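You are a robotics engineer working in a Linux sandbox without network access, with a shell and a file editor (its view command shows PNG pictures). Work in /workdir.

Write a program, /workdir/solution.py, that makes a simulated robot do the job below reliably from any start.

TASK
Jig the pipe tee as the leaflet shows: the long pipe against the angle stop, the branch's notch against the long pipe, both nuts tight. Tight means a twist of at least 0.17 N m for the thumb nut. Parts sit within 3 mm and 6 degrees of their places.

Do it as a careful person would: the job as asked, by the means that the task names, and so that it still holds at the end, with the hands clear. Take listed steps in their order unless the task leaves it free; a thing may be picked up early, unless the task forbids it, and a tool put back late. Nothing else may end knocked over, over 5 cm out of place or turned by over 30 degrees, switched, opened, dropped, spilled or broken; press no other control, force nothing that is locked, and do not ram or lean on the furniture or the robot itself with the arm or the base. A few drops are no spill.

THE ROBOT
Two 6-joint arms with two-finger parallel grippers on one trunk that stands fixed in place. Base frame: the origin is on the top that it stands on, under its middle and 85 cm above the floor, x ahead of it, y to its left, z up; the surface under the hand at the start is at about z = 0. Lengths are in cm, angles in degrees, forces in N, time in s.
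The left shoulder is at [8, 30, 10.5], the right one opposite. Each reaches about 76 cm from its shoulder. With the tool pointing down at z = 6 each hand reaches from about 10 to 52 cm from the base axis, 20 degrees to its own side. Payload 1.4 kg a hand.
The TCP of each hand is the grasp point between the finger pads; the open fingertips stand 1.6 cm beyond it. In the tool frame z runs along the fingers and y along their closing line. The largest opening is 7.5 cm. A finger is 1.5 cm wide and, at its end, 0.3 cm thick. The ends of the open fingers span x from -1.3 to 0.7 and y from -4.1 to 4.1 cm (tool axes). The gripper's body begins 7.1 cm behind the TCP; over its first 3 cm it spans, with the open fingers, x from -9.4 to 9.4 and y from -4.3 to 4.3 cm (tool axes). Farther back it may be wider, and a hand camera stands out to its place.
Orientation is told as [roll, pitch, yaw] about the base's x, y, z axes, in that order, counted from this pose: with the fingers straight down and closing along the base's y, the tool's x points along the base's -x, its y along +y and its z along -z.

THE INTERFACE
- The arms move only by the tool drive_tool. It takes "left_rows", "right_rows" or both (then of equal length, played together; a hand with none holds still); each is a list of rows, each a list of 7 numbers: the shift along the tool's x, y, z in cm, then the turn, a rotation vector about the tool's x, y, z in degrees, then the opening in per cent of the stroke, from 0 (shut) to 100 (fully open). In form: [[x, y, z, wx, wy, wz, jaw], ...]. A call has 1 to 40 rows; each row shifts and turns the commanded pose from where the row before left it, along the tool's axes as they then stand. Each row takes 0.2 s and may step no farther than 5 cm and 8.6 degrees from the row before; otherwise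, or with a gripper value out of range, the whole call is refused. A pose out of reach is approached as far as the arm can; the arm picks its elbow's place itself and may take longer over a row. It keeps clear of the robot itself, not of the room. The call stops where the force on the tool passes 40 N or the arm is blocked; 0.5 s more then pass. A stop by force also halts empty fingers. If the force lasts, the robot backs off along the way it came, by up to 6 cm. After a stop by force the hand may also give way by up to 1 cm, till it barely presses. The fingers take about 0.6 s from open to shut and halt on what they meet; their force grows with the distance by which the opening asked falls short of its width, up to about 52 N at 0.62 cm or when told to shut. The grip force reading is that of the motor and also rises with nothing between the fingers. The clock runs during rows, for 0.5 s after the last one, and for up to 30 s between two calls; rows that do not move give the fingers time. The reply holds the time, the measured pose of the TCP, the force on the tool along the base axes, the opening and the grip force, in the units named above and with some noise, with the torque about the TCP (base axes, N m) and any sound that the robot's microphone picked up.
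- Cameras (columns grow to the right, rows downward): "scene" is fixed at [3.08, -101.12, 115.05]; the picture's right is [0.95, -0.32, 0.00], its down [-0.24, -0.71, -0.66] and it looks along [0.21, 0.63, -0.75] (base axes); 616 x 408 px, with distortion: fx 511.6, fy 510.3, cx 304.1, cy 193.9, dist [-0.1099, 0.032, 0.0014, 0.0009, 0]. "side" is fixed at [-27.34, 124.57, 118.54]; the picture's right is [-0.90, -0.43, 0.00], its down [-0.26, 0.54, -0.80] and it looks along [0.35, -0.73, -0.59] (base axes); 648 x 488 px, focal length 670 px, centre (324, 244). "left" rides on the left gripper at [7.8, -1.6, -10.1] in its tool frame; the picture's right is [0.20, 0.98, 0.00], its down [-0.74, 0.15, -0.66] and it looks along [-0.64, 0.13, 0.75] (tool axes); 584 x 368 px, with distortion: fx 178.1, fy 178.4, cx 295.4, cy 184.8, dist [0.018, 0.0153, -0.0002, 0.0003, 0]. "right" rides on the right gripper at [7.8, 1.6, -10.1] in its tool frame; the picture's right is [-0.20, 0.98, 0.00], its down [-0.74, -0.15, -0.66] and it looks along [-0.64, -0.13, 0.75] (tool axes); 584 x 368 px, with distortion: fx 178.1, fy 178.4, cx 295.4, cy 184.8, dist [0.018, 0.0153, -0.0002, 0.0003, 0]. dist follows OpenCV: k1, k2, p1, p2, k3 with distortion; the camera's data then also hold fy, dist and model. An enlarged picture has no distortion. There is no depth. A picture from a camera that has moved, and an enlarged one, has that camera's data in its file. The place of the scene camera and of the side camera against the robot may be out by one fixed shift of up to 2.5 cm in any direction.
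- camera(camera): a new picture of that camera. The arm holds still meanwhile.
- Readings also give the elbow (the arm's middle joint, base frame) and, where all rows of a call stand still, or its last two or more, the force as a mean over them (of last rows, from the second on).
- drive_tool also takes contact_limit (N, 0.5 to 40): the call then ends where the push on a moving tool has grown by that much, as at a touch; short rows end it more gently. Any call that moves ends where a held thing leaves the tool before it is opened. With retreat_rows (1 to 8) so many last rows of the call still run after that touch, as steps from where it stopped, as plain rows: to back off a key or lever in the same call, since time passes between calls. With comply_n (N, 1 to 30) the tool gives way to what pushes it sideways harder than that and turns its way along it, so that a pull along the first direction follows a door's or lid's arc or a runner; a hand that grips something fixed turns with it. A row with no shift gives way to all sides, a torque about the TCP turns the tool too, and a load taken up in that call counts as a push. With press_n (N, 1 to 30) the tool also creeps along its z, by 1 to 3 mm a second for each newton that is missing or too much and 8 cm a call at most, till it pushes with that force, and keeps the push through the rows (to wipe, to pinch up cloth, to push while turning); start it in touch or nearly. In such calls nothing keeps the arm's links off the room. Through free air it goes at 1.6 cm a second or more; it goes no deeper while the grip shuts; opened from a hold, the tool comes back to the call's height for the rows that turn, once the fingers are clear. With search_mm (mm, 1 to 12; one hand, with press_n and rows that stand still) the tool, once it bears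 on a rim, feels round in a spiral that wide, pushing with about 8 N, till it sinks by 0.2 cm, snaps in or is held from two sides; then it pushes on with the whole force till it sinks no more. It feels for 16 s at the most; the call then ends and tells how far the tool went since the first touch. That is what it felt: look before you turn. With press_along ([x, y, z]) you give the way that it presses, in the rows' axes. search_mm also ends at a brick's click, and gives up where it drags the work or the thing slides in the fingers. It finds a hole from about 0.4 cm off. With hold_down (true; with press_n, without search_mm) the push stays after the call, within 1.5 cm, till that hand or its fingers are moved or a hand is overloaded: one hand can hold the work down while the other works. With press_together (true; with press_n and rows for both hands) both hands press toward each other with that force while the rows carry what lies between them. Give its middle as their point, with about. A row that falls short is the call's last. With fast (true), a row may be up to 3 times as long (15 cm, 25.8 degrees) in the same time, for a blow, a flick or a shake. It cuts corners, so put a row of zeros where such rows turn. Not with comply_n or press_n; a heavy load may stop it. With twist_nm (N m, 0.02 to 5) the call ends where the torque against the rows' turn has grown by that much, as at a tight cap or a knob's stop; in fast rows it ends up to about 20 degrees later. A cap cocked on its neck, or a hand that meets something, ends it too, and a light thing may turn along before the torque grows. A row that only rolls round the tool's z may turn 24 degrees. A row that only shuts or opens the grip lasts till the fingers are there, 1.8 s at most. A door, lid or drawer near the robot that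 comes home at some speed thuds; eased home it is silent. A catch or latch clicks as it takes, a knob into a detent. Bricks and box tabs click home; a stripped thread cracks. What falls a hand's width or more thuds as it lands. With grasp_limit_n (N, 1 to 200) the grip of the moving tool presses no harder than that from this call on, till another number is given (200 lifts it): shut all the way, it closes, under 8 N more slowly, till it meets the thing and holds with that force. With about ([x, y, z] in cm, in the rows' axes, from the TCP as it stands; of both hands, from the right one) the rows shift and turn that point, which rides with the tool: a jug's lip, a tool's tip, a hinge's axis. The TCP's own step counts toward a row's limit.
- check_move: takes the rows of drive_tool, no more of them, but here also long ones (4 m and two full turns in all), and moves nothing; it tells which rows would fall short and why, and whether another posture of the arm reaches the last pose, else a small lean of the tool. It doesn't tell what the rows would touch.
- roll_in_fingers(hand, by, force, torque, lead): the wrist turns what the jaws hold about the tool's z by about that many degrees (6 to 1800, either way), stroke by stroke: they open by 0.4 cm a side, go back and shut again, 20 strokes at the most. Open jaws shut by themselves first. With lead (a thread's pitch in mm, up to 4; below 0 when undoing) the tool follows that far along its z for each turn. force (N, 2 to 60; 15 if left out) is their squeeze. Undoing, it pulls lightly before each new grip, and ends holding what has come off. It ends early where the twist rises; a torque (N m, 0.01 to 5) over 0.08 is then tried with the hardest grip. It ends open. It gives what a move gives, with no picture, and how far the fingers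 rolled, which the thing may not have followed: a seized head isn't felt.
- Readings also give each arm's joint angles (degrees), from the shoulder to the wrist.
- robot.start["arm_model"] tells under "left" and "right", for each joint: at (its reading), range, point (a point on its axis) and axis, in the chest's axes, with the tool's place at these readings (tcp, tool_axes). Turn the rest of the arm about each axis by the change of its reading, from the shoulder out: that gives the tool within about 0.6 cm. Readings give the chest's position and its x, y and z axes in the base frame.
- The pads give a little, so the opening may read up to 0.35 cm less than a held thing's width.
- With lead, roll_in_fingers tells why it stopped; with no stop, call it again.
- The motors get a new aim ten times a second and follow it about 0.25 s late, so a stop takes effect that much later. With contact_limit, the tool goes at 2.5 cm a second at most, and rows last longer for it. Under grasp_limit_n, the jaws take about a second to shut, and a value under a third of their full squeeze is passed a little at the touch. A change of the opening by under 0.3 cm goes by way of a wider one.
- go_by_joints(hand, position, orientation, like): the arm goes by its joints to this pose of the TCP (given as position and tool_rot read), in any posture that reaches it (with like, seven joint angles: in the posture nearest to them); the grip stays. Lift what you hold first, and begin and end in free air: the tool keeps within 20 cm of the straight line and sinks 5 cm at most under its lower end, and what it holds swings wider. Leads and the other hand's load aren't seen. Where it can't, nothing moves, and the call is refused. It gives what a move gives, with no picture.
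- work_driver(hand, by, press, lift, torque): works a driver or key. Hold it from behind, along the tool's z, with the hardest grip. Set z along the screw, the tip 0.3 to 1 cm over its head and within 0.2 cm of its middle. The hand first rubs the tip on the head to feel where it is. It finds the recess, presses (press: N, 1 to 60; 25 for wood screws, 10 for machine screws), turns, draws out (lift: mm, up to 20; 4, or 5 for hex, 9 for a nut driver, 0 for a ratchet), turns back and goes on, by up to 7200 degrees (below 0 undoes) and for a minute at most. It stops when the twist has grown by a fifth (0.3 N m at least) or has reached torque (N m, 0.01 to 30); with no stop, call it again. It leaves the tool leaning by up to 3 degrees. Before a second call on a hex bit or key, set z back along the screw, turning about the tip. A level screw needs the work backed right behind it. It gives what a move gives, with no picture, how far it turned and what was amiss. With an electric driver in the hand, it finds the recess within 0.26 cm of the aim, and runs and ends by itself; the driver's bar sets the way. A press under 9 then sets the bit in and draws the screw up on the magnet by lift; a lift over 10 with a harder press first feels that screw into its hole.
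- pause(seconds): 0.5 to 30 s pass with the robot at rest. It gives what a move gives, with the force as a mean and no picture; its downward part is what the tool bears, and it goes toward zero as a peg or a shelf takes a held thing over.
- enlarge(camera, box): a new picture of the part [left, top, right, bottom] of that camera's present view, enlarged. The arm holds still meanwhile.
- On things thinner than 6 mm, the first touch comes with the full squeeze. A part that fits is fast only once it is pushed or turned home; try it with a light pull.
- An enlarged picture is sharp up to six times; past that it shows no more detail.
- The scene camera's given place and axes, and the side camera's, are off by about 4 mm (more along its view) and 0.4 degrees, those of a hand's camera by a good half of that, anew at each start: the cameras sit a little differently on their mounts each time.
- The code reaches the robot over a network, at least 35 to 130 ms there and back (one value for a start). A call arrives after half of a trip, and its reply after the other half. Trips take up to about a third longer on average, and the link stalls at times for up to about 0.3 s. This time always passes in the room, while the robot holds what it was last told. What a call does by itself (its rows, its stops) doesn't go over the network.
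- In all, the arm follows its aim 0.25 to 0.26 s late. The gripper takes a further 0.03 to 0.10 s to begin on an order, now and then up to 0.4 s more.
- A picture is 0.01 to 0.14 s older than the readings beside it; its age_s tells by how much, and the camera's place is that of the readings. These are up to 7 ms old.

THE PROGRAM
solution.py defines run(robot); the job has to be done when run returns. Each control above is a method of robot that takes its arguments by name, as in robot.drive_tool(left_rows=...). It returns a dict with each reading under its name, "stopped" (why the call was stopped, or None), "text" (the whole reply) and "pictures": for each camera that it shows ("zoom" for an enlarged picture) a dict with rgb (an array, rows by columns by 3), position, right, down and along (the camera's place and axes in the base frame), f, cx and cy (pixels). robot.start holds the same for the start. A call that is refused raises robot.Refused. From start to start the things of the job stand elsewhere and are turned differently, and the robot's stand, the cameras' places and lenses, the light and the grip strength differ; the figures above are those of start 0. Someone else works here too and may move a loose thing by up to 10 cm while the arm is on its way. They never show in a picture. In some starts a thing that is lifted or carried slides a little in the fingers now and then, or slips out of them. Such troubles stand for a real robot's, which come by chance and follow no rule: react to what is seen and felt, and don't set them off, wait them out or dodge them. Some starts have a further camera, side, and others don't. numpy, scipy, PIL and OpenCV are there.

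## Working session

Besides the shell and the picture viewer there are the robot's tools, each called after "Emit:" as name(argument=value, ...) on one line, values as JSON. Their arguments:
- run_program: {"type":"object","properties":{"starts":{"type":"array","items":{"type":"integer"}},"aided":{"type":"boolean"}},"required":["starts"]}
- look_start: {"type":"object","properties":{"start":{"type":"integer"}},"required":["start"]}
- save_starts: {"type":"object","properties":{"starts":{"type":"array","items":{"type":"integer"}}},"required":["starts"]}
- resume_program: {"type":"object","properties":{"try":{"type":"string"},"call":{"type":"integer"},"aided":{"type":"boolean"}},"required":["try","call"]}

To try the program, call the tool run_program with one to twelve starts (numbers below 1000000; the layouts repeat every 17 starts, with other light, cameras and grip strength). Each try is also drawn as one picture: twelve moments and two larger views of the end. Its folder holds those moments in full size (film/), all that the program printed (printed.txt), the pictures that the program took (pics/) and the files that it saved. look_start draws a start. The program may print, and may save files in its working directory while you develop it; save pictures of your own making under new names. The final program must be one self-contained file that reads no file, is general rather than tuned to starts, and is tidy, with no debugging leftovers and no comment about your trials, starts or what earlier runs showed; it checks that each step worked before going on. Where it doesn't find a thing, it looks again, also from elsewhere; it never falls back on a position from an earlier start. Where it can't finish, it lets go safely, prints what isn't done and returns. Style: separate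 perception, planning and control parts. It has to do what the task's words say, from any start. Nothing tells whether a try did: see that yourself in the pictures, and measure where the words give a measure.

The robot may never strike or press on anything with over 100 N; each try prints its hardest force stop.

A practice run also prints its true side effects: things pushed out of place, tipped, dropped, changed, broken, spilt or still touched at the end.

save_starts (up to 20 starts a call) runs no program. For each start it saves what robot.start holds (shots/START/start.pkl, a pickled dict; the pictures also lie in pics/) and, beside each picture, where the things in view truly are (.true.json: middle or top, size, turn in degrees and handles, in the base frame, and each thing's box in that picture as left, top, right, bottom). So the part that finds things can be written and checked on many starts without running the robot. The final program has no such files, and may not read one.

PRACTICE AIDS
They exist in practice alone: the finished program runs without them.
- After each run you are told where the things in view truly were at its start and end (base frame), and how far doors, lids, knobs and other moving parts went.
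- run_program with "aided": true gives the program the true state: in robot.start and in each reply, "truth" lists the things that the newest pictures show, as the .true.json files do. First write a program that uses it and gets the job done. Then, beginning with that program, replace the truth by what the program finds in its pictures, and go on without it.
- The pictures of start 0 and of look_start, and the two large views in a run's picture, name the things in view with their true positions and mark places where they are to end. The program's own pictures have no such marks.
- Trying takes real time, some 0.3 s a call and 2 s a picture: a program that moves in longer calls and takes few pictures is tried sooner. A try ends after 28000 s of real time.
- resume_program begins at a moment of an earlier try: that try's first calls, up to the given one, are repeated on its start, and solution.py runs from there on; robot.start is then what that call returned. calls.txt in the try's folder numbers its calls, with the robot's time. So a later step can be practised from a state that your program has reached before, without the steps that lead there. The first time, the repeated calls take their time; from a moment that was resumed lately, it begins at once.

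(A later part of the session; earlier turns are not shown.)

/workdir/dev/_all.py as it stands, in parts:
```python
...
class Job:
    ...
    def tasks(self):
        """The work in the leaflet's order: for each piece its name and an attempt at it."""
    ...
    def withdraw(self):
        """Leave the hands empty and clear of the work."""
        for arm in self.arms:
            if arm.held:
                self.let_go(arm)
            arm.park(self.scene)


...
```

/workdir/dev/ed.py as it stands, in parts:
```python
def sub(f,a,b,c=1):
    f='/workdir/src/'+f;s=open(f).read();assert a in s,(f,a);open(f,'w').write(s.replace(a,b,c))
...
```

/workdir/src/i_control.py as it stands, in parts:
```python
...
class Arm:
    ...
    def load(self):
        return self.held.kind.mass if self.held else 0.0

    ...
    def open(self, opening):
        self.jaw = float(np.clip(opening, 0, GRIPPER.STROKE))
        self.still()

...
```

```bash
cd /workdir; cat src/i_control.py src/h_routes.py
```

```text
# ============================================================================
# Control
# ============================================================================

class Link:
    """The robot's controls, with the latest readings."""

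    def __init__(self, robot):
        self.robot, self.readings = robot, dict(robot.start)
        self.cameras = dict(robot.start["pictures"])

    def call(self, control, **arguments):
        try:
            reply = getattr(self.robot, control)(**arguments)
        except self.robot.Refused as refusal:
            raise Trouble(f"{control} was refused: {refusal}") from None
        self.readings.update(reply)
        return reply

    def picture(self, camera, pose=None, points=None):
        """A new picture; with points, enlarged to the part that shows them from the camera's pose."""
        first = self.cameras[camera]
        size = np.array(first["rgb"].shape[1::-1])
        if points is not None:
            local = apply(inverse(told_pose(first) if pose is None else pose), points)
            local[:, 2] = np.maximum(local[:, 2], 0.3 * norm(local[:, :2]) + 0.1)
            distortion = np.array(first.get("dist", np.zeros(5)), float)
            pixels = cv2.projectPoints(local, np.zeros(3), np.zeros(3), camera_matrix(first), distortion)[0][:, 0]
            low, high = np.clip(pixels.min(0), 0, size), np.clip(pixels.max(0), 0, size)
            extent = size * np.clip(((high - low) / size).max(), 0.17, 1)
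            if extent[0] < 0.85 * size[0]:
                corner = np.clip((low + high - extent) / 2, 0, size - extent)
                box_ = [int(value) for value in np.r_[corner, corner + extent]]
                return self.call("enlarge", camera=camera, box=box_)["pictures"]["zoom"]
        return self.call("camera", camera=camera)["pictures"][camera]


class Arm:
    """One arm with its hand and camera. Poses are true poses in the world frame."""

    def __init__(self, link, hand):
        start = link.readings
        self.link, self.hand = link, hand
        self.kinematics = Kinematics(start["arm_model"][hand], np.array(start["chest position"]))
        self.calibration = Calibration(self.kinematics)
        self.mount = inverse(reading_pose(start, hand)) @ told_pose(link.cameras[hand])
        self.view = View(link.cameras[hand], self.mount, GRIPPER.solids(GRIPPER.STROKE))
        shoulder, elbow = self.kinematics.points[1:3]
        self.upper_arm = drum(4.5, -4, norm(elbow - shoulder) + 4).at(frame(turn_between(Z, elbow - shoulder), shoulder))
        self.jaw = GRIPPER.STROKE  # the opening that is asked for
        self.partner, self.parked = None, False
        self.held = self.hold = None  # the part in the fingers, and its pose in the tool's frame

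    def reading(self, name):
        return np.array(self.link.readings[f"{self.hand}_{name}"])

    @property
    def load(self):
        return self.held.kind.mass if self.held else 0.0

    @property
    def joints(self):
        return self.kinematics.solve(reading_pose(self.link.readings, self.hand))[0]

    @property
    def tool(self):
        return self.forward(self.joints)

    @property
    def camera(self):
        return self.tool @ self.calibration.camera_seat @ self.mount

    def forward(self, joints):
        return self.calibration.tool(joints, self.load)

    def shoulder(self, joints):
        """The displacement of the upper arm from the model's reference posture."""
        calibration = self.calibration
        return calibration.stand(calibration.values) @ self.kinematics.links(joints + calibration.values[:6])[1]

    def solve(self, tools):
        return self.calibration.joints(tools, self.load)

    def outline(self):
        """Points of the hand and of what it holds in the tool's frame, and the clearance that each needs."""
        if not self.held:
            return GRIPPER.points(self.jaw), GRIPPER.allowance
        skin = apply(self.hold, self.held.kind.shape.skin)
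        return np.r_[GRIPPER.points(self.reading("opening")), skin], np.r_[GRIPPER.allowance, np.zeros(len(skin))]

    def obstacles(self, with_hand):
        """The robot's own solids that this hand has to keep clear of."""
        other = self.partner
        pillars = [drum(4.5, 0, 13, *self.calibration.base[:2]), drum(13, 0, 45, *other.calibration.base[:2])]
        trunk = apply(self.calibration.stand(self.calibration.values), np.zeros(3))[:2]
        pillars += [drum(5.5, 0, 10, *trunk), drum(2.5, 10, 45, *trunk)]
        return pillars + with_hand * [Solid(apply(other.tool, GRIPPER.points(GRIPPER.STROKE)[::7]))]

    def drive(self, tools, **options):
        """Move through the poses, one row each; tells why the move was stopped, if it was."""
        corners = self.kinematics.forward(np.r_[[self.joints], self.solve(np.asarray(tools))[0]])
        readings = np.array([corners[0], *(pose for a, b in zip(corners, corners[1:]) for pose in stepped(a, b, 4.8, 8.4))])
        steps = difference(inverse(readings[:-1]) @ readings[1:], np.eye(4)) / [1, 1, 1, DEG, DEG, DEG]
        rows = np.c_[steps, np.full(len(steps), 100 * self.jaw / GRIPPER.STROKE)].tolist()
        for first in range(0, len(rows), 40):
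            stopped = self.link.call("drive_tool", **{self.hand + "_rows": rows[first:first + 40]}, **options)["stopped"]
            if stopped:
                return stopped
        return None

    def line(self, goal, stride=1.5, **options):
        """Move straight to the goal, by at most stride a row."""
        return self.drive(stepped(self.tool, goal, stride), **options)

    def heading(self, tool):
        x, y, _ = tool[:3, 3] - self.calibration.base
        return np.arctan2(y, x)

    def posture(self, tool):
        joints, margin = self.solve(tool)
        if margin < 0:
            raise Trouble(f"a pose is out of the {self.hand} arm's reach")
        return joints

    def park(self, scene):
        """Draw the arm in and turn it aside, out of the way of the other arm."""
        if not self.parked:
            self.travel(scene, tucked(self, self.heading(self.tool)))
            self.travel(scene, tucked(self, np.sign(self.kinematics.base[1]) * 80 * DEG))
            self.parked = True

    def visit(self, scene, joints):
        """Take a posture in the work area, with the other arm out of the way."""
        self.partner.park(scene)
        if self.parked:
            self.parked = False
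            self.travel(scene, tucked(self, self.heading(self.forward(joints))))
        self.travel(scene, joints)

    def travel(self, scene, joints):
        """Go to a posture through free air."""
        for _ in range(2):
            stopped = self.drive(plan_path(Space(scene, self), joints)[1:])
            distance, angle = gap(self.tool, self.forward(joints))
            if distance < 2 and angle < 5:
                return
        raise Trouble(f"the {self.hand} hand did not get to its goal ({stopped})")

    def still(self, count=1, **options):
        """Rows that leave the tool where it is; the options may press or search with it."""
        rows = [[0] * 6 + [100 * self.jaw / GRIPPER.STROKE]] * count
        return self.link.call("drive_tool", **{self.hand + "_rows": rows}, **options)

    def open(self, opening):
        self.jaw = float(np.clip(opening, 0, GRIPPER.STROKE))
        self.still()

    def shut(self, width, force=50):
        """Shut the fingers on something of a width; tells whether they stop at about that."""
        self.jaw = 0.0
        self.still(grasp_limit_n=force)
        for _ in range(3):
            before = self.reading("opening")
            if before < width - 0.02:
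                break
            self.still(2)
            if abs(self.reading("opening") - before) < 0.04:
                break
        note("width", self.reading("opening"), width)
        return -0.5 < self.reading("opening") - width < 0.35

    def alight(self, goal, way=Z, tolerance=0.07):
        """Come to a pose exactly: always from the same side, so that the joints' friction leaves the same lag."""
        for turn in range(4):
            miss = difference(goal, self.tool)
            if norm(np.cross(miss[:3], way)) < tolerance and abs(miss[:3] @ way) < 0.25 and norm(miss[3:]) < 0.6 * DEG:
                break
            aim = nudge(goal, -0.35 * miss) if norm(miss[:3]) < 0.3 and turn else goal
            back = moved(aim, 0.8 * way)
            self.drive(stepped(self.tool, back, 1.0) + [back] + stepped(back, aim, 0.3))
            note("alight", difference(goal, self.tool) / [1, 1, 1, DEG, DEG, DEG])

    def feel(self, goal, force):
        """Move slowly towards a goal until something firm is in the way; gives the distance that is left."""
        way = unit(goal[:3, 3] - self.tool[:3, 3])
        left = np.inf
        for _ in range(4):
            before, stopped = left, self.line(goal, 0.4, contact_limit=force)
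            left = (goal[:3, 3] - self.tool[:3, 3]) @ way
            note("feel", "%.2f" % left, self.reading("contact_force"), bool(stopped))
            if not stopped or left < 0.1 or left > before - 0.12:
                break
        return left

    def look(self, points=None):
        picture = self.link.picture(self.hand, self.camera, points)
        hand = [solid.at(self.tool) for solid in GRIPPER.solids(self.reading("opening"))]
        return View(picture, self.camera, hand + [self.upper_arm.at(self.shoulder(self.joints))])

    def tour(self, scene, targets, count, seed=0, heights=(13, 20), front=None):
        """Take postures from which the hand's camera sees the targets, and give a view from each."""
        for joints in plan_views(Space(scene, self), targets, count, seed, heights, front):
            try:
                self.visit(scene, joints)
            except Trouble as trouble:
                note("tour", trouble)
                continue
            yield self.look(targets)

    def sight_plate(self, scene, view):
        """Improve the calibration by a picture of the plate; gives the view with its camera's pose put right."""
        tool = self.tool @ self.calibration.camera_seat
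        hiders = [solid for part in scene.parts if part is not self.held for solid in part.solids()]
        if self.held:
            hiders += [solid.at(self.tool @ self.hold) for solid in self.held.kind.shape.solids]
        known = len(self.calibration.sightings)
        fit = fit_plate(view, scene.plate, tool, hiders, afresh=known < 2)
        if fit.support < 0.65 and 2 <= known < 6:
            fit = fit_plate(view, scene.plate, tool, hiders, afresh=True)
        note("plate", self, view, fit)
        if fit.support < (0.6 if known < 6 else 0.45) or fit.count < (150 if known < 6 else 50):
            return None
        self.calibration.learn(self.joints, self.load, scene.plate @ inverse(fit.pose) @ tool, fit.information)
        return view.placed(self.camera)


def approach_line(tools):
    """The way along which open fingers leave a grasp: as nearly upward as their closing line allows."""
    closing = tools[..., :3, 1]
    return np.where(np.abs(closing[..., 2:]) < 0.7, unit(Z - closing * closing[..., 2:]), -tools[..., :3, 2])


class Spot:
    """A pose at which a part is taken up or put down, with a cost for each arm, each twin of the pose and each grasp.

    The costs tell at first only how well the arms reach; the room for the hand is checked where a route needs it.
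    """

    SPARES = np.array([2.2, 1.4, 0.8, 0.45])  # by how much the fingers may open beyond the part's width
    SPARE_COSTS = {"take": np.array([0, 0.3, 1.0, 3.0]), "seat": np.array([0, 0, 0.1, 0.4])}

    def __init__(self, spaces, kind, pose, grasps, rise=3.0, use="take", slide=np.zeros(3)):
        self.spaces, self.kind, self.rise, self.use, self.slide = spaces, kind, rise, use, slide
        self.poses, self.widths = pose @ kind.symmetries, grasps[1]
        self.tools = self.poses[:, None] @ grasps[0]
        self.costs = np.array([self.reach_costs(space.arm) for space in spaces])
        self.openings = np.zeros(self.costs.shape)
        self.least = self.costs.min(1)

    def reach_costs(self, arm):
        camera_height = self.tools[..., 2, :3] @ arm.mount[:3, 3]
        tried = (self.tools[..., 2, 2] < 0.05) & (camera_height > 1.0)
        tools = self.tools[tried]
        joints, margins = arm.solve(tools)
        margins[margins > 3] = np.minimum(margins[margins > 3], arm.solve(moved(tools[margins > 3], self.rise * Z))[1])
        tilt, stretch = np.arccos(np.minimum(-tools[:, 2, 2], 1)), norm(tools[:, :2, 3] - arm.calibration.base[:2])
        costs = np.full(tried.shape, np.inf)
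        costs[tried] = np.where(margins > 3, (tilt / 0.9) ** 2 + 1.2 * ramp(margins, 12, 3) + 2.5 * ramp(stretch, 42, 62)
                                + 1.5 * ramp(camera_height[tried], 8, 1) + 2 * tools[:, 2, 1] ** 2, np.inf)
        return costs

    def entry(self, arm, grasp):
        return arm, np.argmin(self.costs[arm, :, grasp]), grasp

    def check(self, arm, grasp):
        """Add the cost of tight room to a grasp and those next to it; tells whether that had been done before."""
        if self.openings[self.entry(arm, grasp)]:
            return True
        near = np.abs(np.arange(len(self.widths)) - grasp) < 6
        twins, grasps = np.nonzero(np.isfinite(self.costs[arm]) & (self.openings[arm] == 0) & near)
        space, tools = self.spaces[arm], self.tools[twins, grasps]
        ways = approach_line(tools)
        offsets = [0 * ways, 1.2 * ways, 3 * ways] + [-self.slide * share for share in (0.5, 1.2) if self.slide.any()]
        poses = np.stack([moved(tools, offset) for offset in offsets], 1)
        room, joints = np.zeros((len(tools), len(self.SPARES))), space.arm.solve(tools)[0]
        for i, spare in enumerate(self.SPARES):
            left = room.max(1) < 0.7
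            points = GRIPPER.points(np.minimum(self.widths[grasps[left]] + spare, GRIPPER.STROKE))
            if left.any():
                points = points[:, None] @ np.swapaxes(poses[left, :, :3, :3], -1, -2) + poses[left, :, None, :3, 3]
                room[left, i] = np.minimum(space.clearance(points, GRIPPER.allowance).min(1),
                                           space.arm_clearance(points[:, 0], joints[left]))
        costs = np.where(room > (0.1 if self.use == "take" else 0.0), 2.0 * ramp(room, 0.7, 0.1) ** 2 + self.SPARE_COSTS[self.use], np.inf)
        self.costs[arm, twins, grasps] += costs.min(1)
        self.openings[arm, twins, grasps] = self.widths[grasps] + self.SPARES[costs.argmin(1)]
        self.least = self.costs.min(1)
        return False


class Stance:
    """How an arm holds a part at a spot: the part's pose, the grasp, its width and the fingers' opening around it."""

    def __init__(self, spot, arm, grasp):
        entry = spot.entry(arm, grasp)
        self.arm, self.use, self.rise = spot.spaces[arm].arm, spot.use, spot.rise
        self.pose, self.opening, self.width = spot.poses[entry[1]], spot.openings[entry], spot.widths[grasp]
        self.grasp = inverse(self.pose) @ spot.tools[entry[1:]]


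def staging_poses(scene, part, rests, count, random):
    """Poses on the plate at which a part stands clear of holes and of other things."""
    kind, others = part.kind, scene.uprights(part)
    holes = np.array(HOLES + list(STUDS))
    poses = []
    for rest in rests:
        places = random.uniform((-9, -14, 0), (9, 14, 0), (4000, 3))
        local = moved(spin(Z, random.uniform(0, 360, len(places))), places) @ rest
        lowest = apply(rest, kind.shape.corners)[:, 2] < 0.05
        feet = apply(local, kind.shape.corners[lowest])[..., :2]
        firm = np.all(np.abs(feet) < (9.7, 14.7), (1, 2)) & (norm(feet[:, :, None] - holes).min((1, 2)) > 1.15)
        tried = scene.plate @ local[firm][:8 * count]
        room = np.min([solid.distance(apply(tried, kind.shape.skin[::3])).min(1) for solid in others], 0)
        poses += list(tried[room > 1.5][:count])
    return poses


def cheapest_route(sources, stages, seat, grasp_costs, most_legs):
    """The cheapest chain of (spot, arm, grasp), two for each carry, from one of the sources to the seat."""
    LEG = 3.0
    while True:
        first = np.array([spot.least for spot in sources])
        between = np.array([spot.least for spot in stages]).reshape((-1,) + seat.least.shape)
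        onward = [seat.least + grasp_costs]  # for each way of holding the part: the cost of the rest of the way
        resting = [None]
        for _ in range(most_legs - 1 if stages else 0):
            resting.append((between + onward[-1]).min((1, 2)) + LEG)
            onward.append((between + resting[-1][:, None, None]).min(0) + grasp_costs)
        totals = first + np.array(onward)[:, None]
        legs, source, *hold = np.unravel_index(np.argmin(totals), totals.shape)
        if not np.isfinite(totals.min()):
            return np.inf, []
        route = [(sources[source], *hold)]
        for leg in range(legs, 0, -1):
            stage = np.argmin(between[:, hold[0], hold[1]] + resting[leg])
            route.append((stages[stage], *hold))
            hold = np.unravel_index(np.argmin(between[stage] + onward[leg - 1]), seat.least.shape)
            route.append((stages[stage], *hold))
        route.append((seat, *hold))
        if all([spot.check(arm, grasp) for spot, arm, grasp in route]):
            return totals.min(), route


def plan_carry(arms, scene, part, step, setbacks=0):
    """The cost of getting a part to its seat, and the stances at both ends of the first carry on that way.

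    After setbacks the costs are shaken, so that the next plan differs, and a part that is still held is put down."""
    kind, holder = part.kind, next((arm for arm in arms if arm.held is part), None)
    spaces, random = [Space(scene, arm, part) for arm in arms], np.random.default_rng(setbacks)
    grasps = kind.grasps
    grasps = (*grasps[:2], grasps[2] + min(0.5 * setbacks, 2) * np.repeat(random.random(len(grasps[2])), 4)[:len(grasps[2])])
    if holder:
        actual = (inverse(holder.hold), holder.reading("opening"), 0.0)
        grasps = [np.concatenate([column, [value]]) for column, value in zip(grasps, actual)]
    source = Spot(spaces, kind, scene.settled(part), grasps)
    seat = Spot(spaces, kind, scene.plate @ step.seat, grasps, step.entry + 2.0, "seat", scene.plate[:3, :3] @ step.slide)
    if holder:
        source.costs[:], source.openings[:] = np.inf, GRIPPER.STROKE
        source.costs[arms.index(holder), 0, -1] = 0.0
        source.least = source.costs.min(1)
        seat.costs[..., -1] += 0 if kind.is_pipe else 12.0
        seat.least = seat.costs.min(1)
    cost, route = cheapest_route([source], [], seat, grasps[2], 1)
    stages = []
    if kind is BRANCH and cost > 6.0:  # its vee block is the one place where it can be left and taken anew
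        rolled = scene.plate @ moved(step.seat, -1.1 * X) @ spin(Z, np.arange(0, 180, 15))
        cost, route = cheapest_route([source], [Spot(spaces, kind, pose, grasps) for pose in rolled], seat, grasps[2], 3)
    for enough, rests, count in ((6.0, kind.rests[:1], 60), (14.0, kind.rests[1:], 40), (np.inf, kind.rests, 150)):
        if cost >= enough and not kind.is_pipe:
            stages += [Spot(spaces, kind, pose, grasps) for pose in staging_poses(scene, part, rests, count, random)]
            cost, route = cheapest_route([source], stages, seat, grasps[2], 3)
    note("route", kind, round(cost, 1), [(spot.spaces[arm].arm.hand[0], float(spot.costs[spot.entry(arm, grasp)].round(1))) for spot, arm, grasp in route])
    return cost, [Stance(*entry) for entry in route[:2]]
```

```bash
cd /workdir; cat src/g_planning.py; cat dev/plan.py
```

```text
# ============================================================================
# Planning
# ============================================================================

def aimed(base, positions, tilt, roll=0.0, lean=0.0):
    """Tool poses that face away from an arm's base: tilted outward, leant sideways, rolled (degrees)."""
    positions = np.asarray(positions, float)
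    heading = np.arctan2(positions[..., 1] - base[1], positions[..., 0] - base[0])
    turn = rotations(Z, heading) @ rotations(Y, -tilt * DEG) @ rotations(X, lean * DEG) @ rotations(Z, roll * DEG)
    return frame(turn @ TOOL_DOWN, positions)


def stepped(start, goal, stride, degrees=7.0):
    """Tool poses on the straight way to a goal, one for each row of a move."""
    twist = difference(goal, start)
    count = int(np.ceil(max(norm(twist[:3]) / stride, norm(twist[3:]) / (degrees * DEG), 1e-3)))
    return [nudge(start, twist * (i + 1) / count) for i in range(count)]


class Space:
    """The room that one arm has to move in."""

    ROOMY = 2.0              # more clearance than this makes no difference
    UNKNOWN_HEIGHT = 7.5     # loose things that have not been seen are taken to be lower than this
    FURNITURE_HEIGHT = 22.0  # and so is whatever stands close around the work area
    BORDER = 6.0             # how far the hand may stick out of the work area

    def __init__(self, scene, arm, without=None):
        self.arm = arm
        self.solids = scene.slabs() + scene.uprights(without or arm.held) + arm.obstacles(not without)
        known = [slab.corners for slab in scene.slabs()] + [[part.middle for part in scene.parts]]
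        known += [ring(12, 0, *one.calibration.base[:2]) for one in (arm, arm.partner)]
        self.bounds = ConvexHull(np.concatenate([points for points in known if len(points)])[:, :2]).equations

    def clearance(self, points, allowance):
        """For each row of points, the least room that any has beyond its allowance."""
        flat = points.reshape(-1, 3)
        room = np.minimum(flat[:, 2], self.ROOMY + 1)
        low, high = flat.min(0) - self.ROOMY - 1, flat.max(0) + self.ROOMY + 1
        for solid in self.solids:
            if np.all(solid.low < high) and np.all(solid.high > low):
                near = np.nonzero(flat[:, 2] < solid.high[2] + self.ROOMY + 1)[0]
                for axis in (1, 0):
                    along = flat[near, axis]
                    near = near[(along > solid.low[axis] - self.ROOMY - 1) & (along < solid.high[axis] + self.ROOMY + 1)]
                room[near] = np.minimum(room[near], solid.distance(flat[near]))
        return np.minimum((room.reshape(points.shape[:-1]) - allowance).min(-1), self.ROOMY)

    def excursion(self, points):
        """For each row of points, how far the low ones stick out of the area in which the job's things stand."""
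        beyond = (points[..., ::3, :2] @ self.bounds[:, :2].T + self.bounds[:, 2]).max(-1)
        return (beyond - 2 * np.maximum(points[..., ::3, 2] - self.FURNITURE_HEIGHT, 0)).max(-1)

    def arm_clearance(self, points, joints):
        """For each row of points, the room to the arm's own upper arm."""
        link = inverse(self.arm.shoulder(joints))
        local = points[..., ::3, :] @ np.swapaxes(link[..., :3, :3], -1, -2) + link[..., None, :3, 3]
        return self.arm.upper_arm.distance(local).min(-1) - 1.0

    def room(self, tools, joints):
        """For the hand as it is, with what it holds, at each pose: its clearance, lowest height and excursion."""
        points, allowance = self.arm.outline()
        points = apply(tools, points)
        clearance = np.minimum(self.clearance(points, allowance), self.arm_clearance(points, joints))
        return clearance, points[..., 2].min(-1), self.excursion(points)


def tucked(arm, heading):
    """Joint angles for the arm drawn in and facing a heading, with a wide view of the table before it."""
    base = arm.kinematics.base
    return arm.kinematics.solve(aimed(base, base + rot(heading * Z) @ [17, 0, 21.5], 20))[0]


def raised(arm, tool, height):
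    """Joint angles for the tool raised by a height, tilted outward as little as the wrist needs for that."""
    outward = unit((tool[:3, 3] - arm.calibration.base) * [1, 1, 0])
    top = moved(tool, height * Z)
    joints, margins = arm.solve(swung(top, top[:3, 3], rotations(np.cross(outward, Z), np.arange(0, 60, 2.5) * DEG)))
    return joints[np.argmax(np.minimum(margins, 3))]


def detours(arm, goal):
    """Lists of postures to go by on the way to a goal, the shortest ways first."""
    heights = (0, 3, 6, 10, 15)
    ups = [{height: [raised(arm, tool, height)] if height else [] for height in heights} for tool in (arm.tool, goal)]
    for first, last in sorted(itertools.product(heights, repeat=2), key=sum):
        yield ups[0][first] + ups[1][last]
    random = np.random.default_rng(0)
    for first, last in random.choice(heights[1:], (80, 2)):
        middle = (ups[0][first][0] + ups[1][last][0]) / 2 + random.normal(0, (15, 12, 12, 12, 8, 50)) * DEG
        if arm.kinematics.margin(middle) > 3:
            yield ups[0][first] + [middle] + ups[1][last]


def plan_path(space, end):
    """A row of tool poses from where the arm is to a posture that keeps clear of things, or the best that there is."""
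    arm = space.arm
    goal = arm.forward(end)
    best = (-np.inf, None)
    for detour in detours(arm, goal):
        corners = [arm.joints, *(arm.kinematics.eased(joints, 4) for joints in detour), end]
        legs = [np.linspace(a, b, 40, endpoint=False) for a, b in zip(corners, corners[1:])]
        joints = paced(arm, np.r_[np.concatenate(legs), [end]])
        tools = arm.forward(np.r_[joints[:1], arm.kinematics.eased(joints[1:], 2)])
        room, lowest, excursion = space.room(tools, joints)
        away = [tools[:, :3, 3] - tools[i, :3, 3] for i in (0, -1)]
        needed = np.min([room[i] - 0.15 + 0.2 * norm(offset) for i, offset in zip((0, -1), away)], 0)
        floor = np.min([lowest[i] - 1.0 + 0.8 * norm(offset[:, :2]) for i, offset in zip((0, -1), away)], 0)
        spare = min((room - np.minimum(needed, 1.6)).min(), (lowest - np.minimum(floor, space.UNKNOWN_HEIGHT)).min(),
                    (max(space.BORDER, excursion[0], excursion[-1]) + 1 - excursion.max()) / 3)
        if spare > best[0]:
            best = (spare, tools)
        if spare >= 0:
            break
    if best[0] < 0:  # DEV
        note("path", best[0], arm.tool[:3, 3], goal[:3, 3])  # DEV
    if best[0] < -1.0:
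        raise Trouble("no free path")
    return best[1]


def paced(arm, joints):
    """Postures along a dense path, one for each row of a move: within a row's limits, and slow at both ends."""
    tools = arm.forward(joints)
    distance, angle = gap(tools[1:], tools[:-1])
    rows = np.r_[0, np.cumsum(np.maximum(distance / 3.0, angle / 7.8) + 1e-6)]
    count = int(np.ceil(rows[-1])) + 2
    speeds = np.minimum(np.minimum(np.arange(count), np.arange(count)[::-1]) * 0.35 + 0.35, 1)
    marks = np.r_[0, np.cumsum(speeds)] * rows[-1] / speeds.sum()
    return np.stack([np.interp(marks, rows, column) for column in joints.T], -1)


def plan_views(space, targets, count, seed=0, heights=(13, 20), front=None):
    """Postures from which the hand's camera sees the target points well and from different sides, or from a front."""
    arm, random = space.arm, np.random.default_rng(seed)
    size = 2500 if front is None else 12000
    positions = targets.mean(0) + random.uniform(-24, 24, (size, 3))
    positions[:, 2] = random.uniform(*heights, size)
    tools = aimed(arm.calibration.base, positions, *random.uniform((-10, -100, -22), (35, 100, 22), (size, 3)).T)
    joints, margins = arm.solve(tools)
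    tools, joints = tools[margins > 5], joints[margins > 5]
    if not len(tools):
        return []
    cameras = tools @ arm.mount
    local = apply(inverse(cameras), targets)
    pixels = local[..., :2] / np.maximum(local[..., 2:], 0.05) * arm.view.focal + arm.view.centre
    height = cameras[:, None, 2, 3] - targets[:, 2]
    quality = arm.view.read(cv2.erode(arm.view.free, np.ones((25, 25))), pixels) * (local[..., 2] > 2)
    quality = quality * np.sqrt(np.maximum(height, 0)) / norm(local) ** 1.5
    if front is not None:
        quality *= ramp(unit(cameras[:, None, :3, 3] - targets) @ unit(front), -0.3, 1) ** 4
    keep = np.argsort(-quality.sum(1))[:400]
    room, _, excursion = space.room(tools[keep], joints[keep])
    fits = (room > 1.5) & (excursion < space.BORDER - 2)
    joints, cameras, quality = (array[keep[fits]] for array in (joints, cameras, quality))
    if not len(joints):
        return []
    for row, link, camera in zip(quality, inverse(arm.shoulder(joints)), cameras):
        row *= ~arm.upper_arm.blocks(apply(link, camera[:3, 3]), apply(link, targets), 0.5)
    need, chosen = np.ones_like(quality), []
    for _ in range(count):
        best = np.argmax((quality * need).sum(1))
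        chosen.append(best)
        apart = (norm(cameras[:, :3, 3] - cameras[best, :3, 3]) / 16) ** 2 + (norm(joints - joints[best]) / 2.0) ** 2
        need *= 1 - ramp(quality[best], 0, 0.7 * quality.max()) * (0.35 + 0.65 * np.exp(-apart))[:, None]
    order, at = [], arm.joints
    while chosen:
        order.append(min(chosen, key=lambda i: np.abs(joints[i] - at).max()))
        chosen.remove(order[-1])
        at = joints[order[-1]]
    return list(joints[order])
"""offline test of the route planner on true layouts"""
from fake import *
from det import truth_of,Y0
import _all
def build(n):
    job=Job(Fake(n));sc=job.scene=Scene(shift(32.5,Y0[n%17],3));seen=set()
    for t in truth_of(n):
        nm=t['name'];c=np.array(t.get('centre',[0,0,0]));
        if 'yaw' not in t: continue
        R=spin(Z,t['yaw'])
        if nm=='tooling board': sc.boards.append(moved(R,[c[0],c[1],2.1]))
        if nm=='pipe board': sc.boards.append(moved(R,[c[0],c[1],1.55]))
        k={'vee block':VEE,'angle stop':STOP,'locking pin':PIN,'thumb nut':NUT,'bridge clamp':CLAMP,'long pipe':LONG_PIPE,'notched branch pipe':BRANCH}.get(nm)
        if not k: continue
        if k in(LONG_PIPE,BRANCH): R=spin(Z,t['yaw']+90)@spin(Y,90);c[2]=3.25
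        elif k is CLAMP: R=R@(spin(X,90) if t['tilt']==90 else spin(Y,t['tilt']))
        elif t['tilt']==90: R=R@spin(X,90)
        sc.parts.append(Part(k,moved(R,c-apply(R,k.middle))))
    if len(sc.boards)<2:
        p=[p for p in sc.parts if p.kind is LONG_PIPE][0];sc.boards.append(moved(levelled(p.pose@spin(Y,-90)@spin(Z,90),1.55),[1,-5,0]))
    return job
if __name__=='__main__':
  for n in map(int,sys.argv[1:]):
    job=build(n);sc=job.scene;arms=[a for a in job.arms if norm(a.kinematics.base-sc.plate[:3,3])<62];out=[];T0=time.time()
    for step in STEPS:
        o=''
        for leg in range(4):
            t0=time.time()
            c=[p for p in sc.parts if p.kind is step.kind and not p.step]
            if not c: o+='missing';break
            if leg==0: part=min(c,key=lambda p:norm(p.middle-sc.plate[:3,3]))
            cost,st=plan_carry(arms,sc,part,step)
            if not st: o+='NONE';part.pose=sc.plate@step.seat;part.step=step;break
            tl=[np.degrees(np.arccos(-(s.pose@s.grasp)[2,2])) for s in st]
            o+=f"{st[0].arm.hand[0].upper()}{cost:.1f}[{tl[0]:.0f},{tl[1]:.0f}]"
            part.pose=st[1].pose
            if st[1].use=='seat': part.step=step;break
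        out.append(step.kind.name.split()[0][:3]+':'+o)
    print(n,' '.join(out),'%.0fs'%(time.time()-T0),flush=True)
```

```bash
cd /workdir; cat > dev/x.py <<'E'
if robot.start['time_s']>0.5: tasks(10)
else: tasks()
job.withdraw()
E
ls runs/022_start0 runs/021_start0 | grep -v png | head -40; tail -5 runs/022_start0/log.txt
```

```text
runs/021_start0:
_src.py
calls.txt
film
log.txt
out.pkl
pics
printed.txt
solution.py
state_1128.50.pkl
state_817.00.pkl

runs/022_start0:
_src.py
calls.txt
film
log.txt
out.pkl
pics
printed.txt
solution.py
state_1221.10.pkl
state_1371.00.pkl
[159 1469s 762r] 399 False [-0.19  0.19  0.01] [ 3.9 -0.1  3.5] []
[161 1472s 770r] 414 False [ 0.06 -0.14  0.04] [ 3.9 -1.7  2.8] []
[163 1475s 778r] 429 False [ 0.02 -0.28  0.04] [ 2.5 -0.6  3. ] []
[165 1478s 786r] 444 False [-0.01  0.02  0.04] [ 2.9 -2.3  1.6] []
[166 1478s 787r] end [(8.2, 0.0, 1), (10.1, -17.0, 0), (10.0, 57.0, 0)]
```

Emit:
resume_program(try="021_start0", call=674, aided=true)

```text
start 0: the program ran to its end; ended at 1523 s after 159 calls; force stops 0; side effects: none; picture: runs/023_start0/film.png
truly, at the start (base frame, cm): vee block middle [41.0, 26.0, 3.0], turned -90.0 degrees; vee block middle [41.5, 33.7, 2.1], turned -176.0 degrees; vee block middle [29.0, 26.0, 3.0], turned -90.0 degrees; angle stop middle [22.6, 26.0, 4.4], turned -90.0 degrees; locking pin middle [38.7, 9.2, 2.8], turned -23.0 degrees; locking pin middle [19.1, 8.2, 2.8], turned -180.0 degrees; long pipe middle [33.4, -38.0, 3.3], turned -98.0 degrees; notched branch pipe middle [37.9, -48.2, 3.3], turned -98.0 degrees; bridge clamp middle [19.9, -47.8, 2.6], turned -66.0 degrees; thumb nut middle [26.1, 18.5, 2.9], turned -171.0 degrees; thumb nut middle [21.3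, 18.8, 2.9], turned -147.0 degrees; tooling board middle [32.5, 21.5, 1.1], turned -90.0 degrees; pipe board middle [32.7, -43.0, 1.2], turned -98.0 degrees; hollow metal block middle [59.2, -20.9, 5.6], turned -90.0 degrees; fixture plate middle [32.5, -9.0, 5.3], turned -90.0 degrees; steel base plate middle [59.4, -20.8, 0.4], turned -90.0 degrees
truly, at the end (base frame, cm): vee block middle [37.5, -1.5, 3.9], turned 0.0 degrees; vee block middle [37.5, -21.5, 3.9], turned -180.0 degrees; vee block middle [30.0, -9.0, 3.9], turned -90.0 degrees; angle stop middle [37.6, 3.2, 5.3], turned 0.0 degrees; locking pin middle [35.0, 3.5, 4.4], turned -11.0 degrees; locking pin middle [40.0, 3.5, 4.4], turned 15.0 degrees; long pipe middle [37.5, -11.2, 6.6], turned 0.0 degrees; notched branch pipe middle [30.6, -9.0, 6.6], turned -90.0 degrees; bridge clamp middle [37.5, -16.4, 8.2], turned 0.0 degrees; thumb nut middle [35.0, -16.5, 10.1], turned -79.0 degrees; thumb nut middle [40.0, -16.5, 10.0], turned -108.0 degrees; emergency stop knob middle [9.0, 53.4, 8.2], slid to 0.0 (shut 0.0, open 0.7); axis far button middle [3.5, 61.2, 6.0], slid to -0.0 (shut 0.0, open 0.4); axis home button middle [3.5, 66.2, 6.0], slid to -0.0 (shut 0.0, open 0.4); pipe board middle [32.7, -43.0, 1.2], turned -98.0 degrees; steel test strip middle [28.0, -64.0, 0.3], turned -87.0 degrees
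truly, parts that move: emergency stop knob slides from 0 (shut) to 7 (open) mm: 0 at the start, 0 to 0 on the way, 0 at the end; axis far button slides from 0 (shut) to 4 (open) mm: -0 at the start, -0 to -0 on the way, -0 at the end; axis home button slides from 0 (shut) to 4 (open) mm: -0 at the start, -0 to -0 on the way, -0 at the end
setting the second thumb nut: a thumb nut is not where it was; trying again
setting the second thumb nut: the fingers met something on their way around the thumb nut; trying again
real 870 cpu 15 MB 167
```

```bash
cd /workdir; cat dev/lg; W=190 dev/lg 023_start0 "alight\|guess\|plate "
```

```text
#!/bin/bash
# lg RUN [pattern to drop]
f=/workdir/runs/$1/log.txt
if grep -q "STATE stock" $f; then grep -A100000 "STATE stock" $f; else cat $f; fi | grep -v "${2:-alight\|guess}" | sed 's/np.float64//g; s/  */ /g; s/\[ /[/g; s/ [0-9]*r\]/]/' | cut -c1-${W:-170}
[0 0s] step setting the second thumb nut
[0 0s] route thumb nut 3.0 [('r', 2.5), ('r', 0.6)]
[3 1135s] 0.01 thumb nut sup 0.01 n 137 [21.56 18.49 2.01] d [-0.11 -0.09 -0.01] [0.01 -0.01 -0. ]
 err [-5.94 4.06 -0.09] true [-5.3 23.6 -0.1] yaw -137.0 tilt 0
[3 1135s] trouble a thumb nut is not where it was
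[4 1137s] path -0.12260447985017597 [21.7 18.52 12.38] [11.22 -14.66 20.95]
[15 1165s] parts [('angl', array([38. , 3.1, 5.4])), ('vee ', array([38.4, -21.4, 3.7])), ('vee ', array([38.2, -1.5, 3.8])), ('vee ', array([30.7, -9.3, 3.6])), ('lock', array([40.5, 3.6, 4
[15 1165s] step setting the second thumb nut
[15 1165s] route thumb nut 1.9 [('r', 1.7), ('r', 0.2)]
[21 1185s] 0.54 thumb nut sup 0.55 n 133 [27.54 14.56 2.35] d [-0.02 0.06 0.32] [0.11 0.21 0. ]
 err [-0.02 0.05 0.25] true [-5.3 23.6 -0.1] yaw -137.0 tilt 0
[23 1187s] 0.59 thumb nut sup 0.61 n 134 [27.56 14.5 2.48] d [0.02 -0.05 0.14] [0.13 0.1 0. ]
 err [0.01 -0. 0.38] true [-5.3 23.6 -0.1] yaw -137.0 tilt 0
[23 1187s] joint thumb nut sup 0.56 n 266 [27.6 14.51 2.59] d [0.03 0.01 0.11] [0.1 0.25 0. ]
 err [0.04 0. 0.49] true [-5.3 23.6 -0.1] yaw -137.0 tilt 0
[25 1191s] feel 0.36 [-0.4 1.1 -0.9] False
[25 1191s] trouble the fingers met something on their way around the thumb nut
[26 1193s] step setting the second thumb nut
[26 1193s] route thumb nut 1.3 [('r', 1.0), ('r', 0.1)]
[29 1198s] 0.51 thumb nut sup 0.51 n 137 [27.54 14.28 2.44] d [-0.06 -0.23 -0.15] [0.32 -0.18 -0. ]
 err [-0.02 -0.23 0.34] true [-5.3 23.6 -0.1] yaw -137.0 tilt 0
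[32 1203s] 0.57 thumb nut sup 0.58 n 137 [27.48 14.35 2.34] d [-0.06 0.08 -0.1 ] [0.19 -0.24 -0. ]
 err [-0.08 -0.15 0.24] true [-5.3 23.6 -0.1] yaw -137.0 tilt 0
[32 1203s] joint thumb nut sup 0.44 n 274 [27.64 14.48 2.15] d [0.16 0.13 -0.18] [0.42 -0.53 0. ]
 err [0.07 -0.03 0.05] true [-5.3 23.6 -0.1] yaw -137.0 tilt 0
[36 1210s] feel 0.01 [1.7 2.7 0.4] False
[37 1210s] joint thumb nut sup 0.39 n 421 [27.61 14.53 2.13] d [-0.02 0.06 -0.02] [0.66 -0.51 -0. ]
 err [0.05 0.02 0.03] true [-5.3 23.6 -0.1] yaw -137.0 tilt 0
[37 1210s] at grasp [0.06 0.03 -0.01 -0.48 0.55 -0.1 ]
[38 1211s] width 2.32 2.48
[40 1213s] 0.74 thumb nut sup 0.75 n 100 [27.76 14.62 5.4 ] d [0. 0.02 0.01] [0.13 -0.06 0. ]
 err [-0.01 0. -0.1 ] true [-5.1 23.7 3.3] yaw -136.0 tilt 1
[42 1217s] 0.77 thumb nut sup 0.78 n 100 [40.72 -16.43 12.92] d [-0. -0. -0.] [-0.02 0.02 -0. ]
 err [0.06 0.01 -0.08] true [7.4 -7.5 10.8] yaw 135.0 tilt 1
[42 1217s] hover [0.04 0. -1.82 0.36 -0.15 -0.09]
[46 1223s] 0.64 thumb nut sup 0.64 n 100 [40.77 -16.46 11.13] d [0. -0.01 0. ] [-0.01 0.04 -0. ]
 err [0.01 -0.03 -0.07] true [7.5 -7.5 9. ] yaw 134.0 tilt 1
[46 1223s] hover [-0.01 0.03 -0.03 0.06 0.02 0.19]
[52 1232s] feel 0.76 [-0.6 -0.3 -0.6] True
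[53 1234s] feel 0.78 [-1.4 -0.9 -0.9] True
[53 1234s] gauge [0.16 -0.14 -0.17]
[53 1234s] lowered 0.4316940071806137
[58 1241s] feel 0.93 [-0.4 0.9 0.7] True
[59 1242s] feel 0.91 [-1.6 -0.5 -0.7] True
[59 1242s] lowered 0.5576113679464498
[63 1248s] feel 0.93 [-0.7 -0.3 -0.7] True
[64 1249s] feel 0.90 [-2.8 -0.8 0.3] True
[64 1249s] lowered 0.5466433906487946
[69 1256s] feel 0.94 [-1.4 -0.1 -0.5] True
[70 1258s] feel 0.37 [-2.1 -1.7 -0.4] True
[71 1259s] feel 0.39 [-0.9 -1.4 0.5] True
[71 1259s] lowered 0.04202220807373358
[75 1263s] 0.51 thumb nut sup 0.52 n 137 [40.75 -16.43 9.99] d [-0.01 0. -0.01] [-0.18 -0.04 -0. ]
 err [-0.01 0.01 -0.01] true [7.5 -7.5 7.8] yaw 134.0 tilt 0
[75 1263s] put [0.01 -0. 0.01 0.18 0.04 0. ]
[78 1270s] 0.39 thumb nut sup 0.41 n 135 [40.76 -16.44 10.14] d [-0. -0.01 0.14] [0.1 0.03 0. ]
 err [-0. -0.01 0.14] true [7.5 -7.5 7.8] yaw 134.0 tilt 0
[78 1270s] nut height 0.6820501474013341 0.8244317652396376
[81 1275s] feel -0.11 [0.3 0.7 -0.2] False
[83 1278s] width 2.42 2.48
[84 1285s] stroke 236 False h 0.68 [0.03 -0.05 0.07] [0.3 -0.8 2.9] [-0.02 -0.03 -0.12]
[87 1295s] width 2.42 2.48
[88 1302s] stroke 235 False h 0.60 [-0.06 0. 0.04] [0.9 0.2 4.3] [-0.02 -0.02 -0.13]
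[91 1312s] width 2.43 2.48
[92 1318s] stroke 236 False h 0.52 [-0.08 0.06 0.05] [0.9 -1.3 5.2] [-0.03 -0.04 -0.09]
[95 1328s] width 2.42 2.48
[96 1335s] stroke 236 False h 0.44 [-0.04 -0.08 0.01] [-0.6 -1.3 -0.5] [0.02 -0.13 -0.11]
[99 1345s] width 2.37 2.48
[100 1352s] stroke 235 False h 0.35 [-0.11 0.06 0.01] [2.1 -0.1 2.8] [-0.03 -0.04 -0.08]
[103 1361s] width 2.38 2.48
[104 1368s] stroke 236 False h 0.27 [-0.02 0.06 0.03] [1.5 -0.2 4.2] [-0.03 -0. -0.09]
[107 1378s] width 2.42 2.48
[108 1385s] stroke 236 False h 0.19 [-0.01 -0.02 0.06] [0.2 -0.5 4.7] [-0.06 0.01 -0.07]
[111 1395s] width 2.42 2.48
[112 1402s] stroke 236 False h 0.11 [0.04 0.12 0.05] [2.1 -1.1 2.4] [-0.04 -0.02 -0.14]
[115 1408s] width 2.42 2.48
[116 1410s] stroke 77 False h 0.03 [-0.05 -0.02 0.04] [1.7 -0.1 4.9] [-0.04 -0.04 -0.02]
[118 1412s] 0.43 thumb nut sup 0.43 n 136 [40.75 -16.41 9.28] d [-0.01 0.02 -0.04] [-0.13 0.03 0. ]
 err [-0.01 0.02 -0.02] true [7.5 -7.5 7.1] yaw -23.0 tilt 0
[118 1412s] nut height 0.00044705809861866896 -0.03652460539924185
[119 1414s] done setting the second thumb nut
[119 1414s] STATE setting the second thumb nut resume at 119
[119 1414s] step tightening the second nut
[122 1422s] 0.35 thumb nut sup 0.38 n 136 [40.77 -16.44 9.37] d [0.01 -0.01 0.06] [0.08 0.03 -0. ]
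 err [0.01 -0.01 0.07] true [7.5 -7.5 7.1] yaw -23.0 tilt 0
[122 1422s] nut height 0.0 0.0560327486798613
[124 1426s] feel -0.05 [-0.1 0.1 0.5] False
[126 1428s] width 2.32 2.48
[128 1443s] stroke 237 False h 0.00 [-0.09 -0.01 0.03] [1.8 0. -0.1] [-0.04 -0.01 -0.19]
[131 1452s] width 2.34 2.48
[133 1470s] stopped: drive_tool stopped in row 22 (right hand): the torque grew by the amount asked; the commanded pose is now the measured one
[133 1470s] stroke 206 True h -0.08 [-0.08 0.3 0.01] [-1.1 0.8 1.1] [0.05 -0.15 -0.13]
[136 1473s] width 2.34 2.48
[137 1475s] stopped: drive_tool stopped in row 3 (right hand): the torque grew by the amount asked; the commanded pose is now the measured one
[137 1475s] stroke 1 True h -0.15 [-0.2 0.18 0.06] [-0.4 0.3 0.2] [0.09 -0.08 0.07]
[139 1478s] done tightening the second nut
[139 1478s] STATE tightening the second nut resume at 139
[139 1478s] step tightening the first nut
[142 1484s] 0.42 thumb nut sup 0.44 n 135 [35.77 -16.51 9.47] d [0.01 -0.01 0.14] [0.1 0.08 0. ]
 err [0.01 -0.01 0.17] true [2.5 -7.5 7.1] yaw -17.0 tilt 0
[142 1484s] nut height 0.009396430502185638 0.15193824304136427
[144 1488s] feel 0.12 [0.9 0.6 0.1] False
[145 1489s] width 2.38 2.48
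[146 1496s] stopped: drive_tool stopped in row 20 (right hand): the torque grew by the amount asked; the commanded pose is now the measured one
[146 1496s] stroke 62 True h 0.01 [0. -0.18 0.04] [0.6 1.1 1.5] [0.05 -0.07 0.09]
[148 1499s] width 2.38 2.48
[149 1500s] stopped: drive_tool stopped in row 3 (right hand): the torque grew by the amount asked; the commanded pose is now the measured one
[149 1500s] stroke 2 True h -0.01 [-0.05 -0.14 0.03] [0.1 1.8 1.8] [0.04 -0.08 0.09]
[151 1503s] done tightening the first nut
[151 1503s] STATE tightening the first nut resume at 151
[151 1503s] step checking the branch
[157 1511s] study branch pipe sup 0.63 n 241 [31.23 -9.01 6.6 ] axis [1. 0.02 -0. ] x [-0. 0.11 0.99] [0.63 0.62 0.62 0.59 0.56 0.55]
 err [-0.03 0.04 0. ] true [-1.9 0. 3.6] yaw -90.0 tilt 90
[157 1511s] done checking the branch
[157 1511s] STATE checking the branch resume at 155
```

```bash
cd /workdir/dev; cat ed.py; python - <<'E'
import pickle
d=pickle.load(open('../runs/023_start0/out.pkl','rb'))
for i in (132,136,145,148): print(d['calls'][i][2]['text'][:900],'\n')
E
python - <<'E'
from ed import *
sub('i_control.py','if not stopped or left < 0.1 or left > before - 0.12:','if left < (0.1 if stopped else 0.25) or left > before - 0.12:')
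E
```

```text
def sub(f,a,b,c=1):
    f='/workdir/src/'+f;s=open(f).read();assert a in s,(f,a);open(f,'w').write(s.replace(a,b,c))
def between(f,a,b,new):
    f='/workdir/src/'+f;s=open(f).read();i=s.index(a);j=s.index(b,i+1) if b else len(s);open(f,'w').write(s[:i]+new+s[j:])
time_s: 1469.7
left_position: [9.07, 46.89, 21.35]
left_tool_rot: [0.1, -20.0, 79.6]
left_contact_force: [0.2, -0.1, -0.5]
left_moment: [0.0, -0.01, -0.02]
left_opening: 4.64
left_gripper_force: 0.1
left_joint angles: [-79.7, -25.9, 0.0, 103.3, 82.5, 90.1, 0.0]
left_elbow: [4.31, 20.6, 34.29]
right_position: [40.26, -16.53, 11.45]
right_tool_rot: [0.9, -3.8, -65.8]
right_contact_force: [-1.1, 0.8, 1.1]
right_moment: [-0.08, 0.3, 0.01]
right_opening: 2.34
right_gripper_force: 51.7
right_joint angles: [16.3, 21.0, 0.0, 81.4, 76.1, 93.6, 82.1]
right_elbow: [17.01, -26.81, 35.21]
right joints allow a turn about the tool's z of: [30.0, -210.0]
chest position: [-0.01, -0.0, 10.49]
chest axes: [[1.0, 0.0, 0.0], [0.0, 1.0, 0.0], [0.0, 0.0, 1.0]]
stopped in row 22 (right hand): the torque grew by the amount asked; the commanded pose is now the measured one 

time_s: 1474.7
left_position: [9.06, 46.89, 21.35]
left_tool_rot: [0.1, -20.0, 79.6]
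left_contact_force: [-0.4, 0.0, -1.2]
left_moment: [0.03, 0.02, 0.02]
left_opening: 4.64
left_gripper_force: 0.0
left_joint angles: [-79.7, -25.9, 0.0, 103.3, 82.5, 90.1, 0.0]
left_elbow: [4.31, 20.6, 34.29]
right_position: [40.26, -16.41, 11.65]
right_tool_rot: [0.0, -3.0, -37.5]
right_contact_force: [-0.4, 0.3, 0.2]
right_moment: [-0.2, 0.18, 0.06]
right_opening: 2.34
right_gripper_force: 51.9
right_joint angles: [17.1, 25.6, 0.0, 74.6, 78.1, 92.4, 54.7]
right_elbow: [18.8, -26.01, 34.3]
right joints allow a turn about the tool's z of: [60.0, -180.0]
chest position: [-0.01, -0.0, 10.49]
chest axes: [[1.0, 0.0, 0.0], [0.0, 1.0, 0.0], [0.0, 0.0, 1.0]]
stopped in row 3 (right hand): the torque grew by the amount asked; the commanded pose is now the measured one 

time_s: 1496.5
left_position: [9.07, 46.89, 21.35]
left_tool_rot: [0.1, -20.0, 79.6]
left_contact_force: [0.7, 0.4, -0.1]
left_moment: [-0.01, 0.01, 0.01]
left_opening: 4.64
left_gripper_force: 0.0
left_joint angles: [-79.7, -25.9, 0.0, 103.3, 82.5, 90.1, 0.0]
left_elbow: [4.31, 20.6, 34.29]
right_position: [35.17, -16.32, 11.94]
right_tool_rot: [-3.2, 0.7, 71.8]
right_contact_force: [0.6, 1.1, 1.5]
right_moment: [0.0, -0.18, 0.04]
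right_opening: 2.38
right_gripper_force: 52.1
right_joint angles: [31.7, 16.6, 0.0, 87.0, 74.9, 92.9, -40.1]
right_elbow: [14.1, -24.98, 35.78]
right joints allow a turn about the tool's z of: [170.0, -70.0]
chest position: [-0.01, -0.0, 10.49]
chest axes: [[1.0, 0.0, 0.0], [0.0, 1.0, 0.0], [0.0, 0.0, 1.0]]
stopped in row 20 (right hand): the torque grew by the amount asked; the commanded pose is now the measured one 

time_s: 1499.8
left_position: [9.07, 46.89, 21.35]
left_tool_rot: [0.1, -20.0, 79.6]
left_contact_force: [-0.1, 0.1, -0.7]
left_moment: [0.01, 0.0, 0.01]
left_opening: 4.64
left_gripper_force: 0.1
left_joint angles: [-79.7, -25.9, 0.0, 103.3, 82.5, 90.1, 0.0]
left_elbow: [4.31, 20.6, 34.29]
right_position: [35.16, -16.33, 11.93]
right_tool_rot: [-3.0, 0.7, 70.3]
right_contact_force: [0.1, 1.8, 1.8]
right_moment: [-0.05, -0.14, 0.03]
right_opening: 2.38
right_gripper_force: 51.7
right_joint angles: [31.5, 16.9, 0.0, 86.6, 75.2, 92.8, -38.9]
right_elbow: [14.2, -24.91, 35.81]
right joints allow a turn about the tool's z of: [160.0, -80.0]
chest position: [-0.01, -0.0, 10.49]
chest axes: [[1.0, 0.0, 0.0], [0.0, 1.0, 0.0], [0.0, 0.0, 1.0]]
stopped in row 3 (right hand): the torque grew by the amount asked; the commanded pose is now the measured one 
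```

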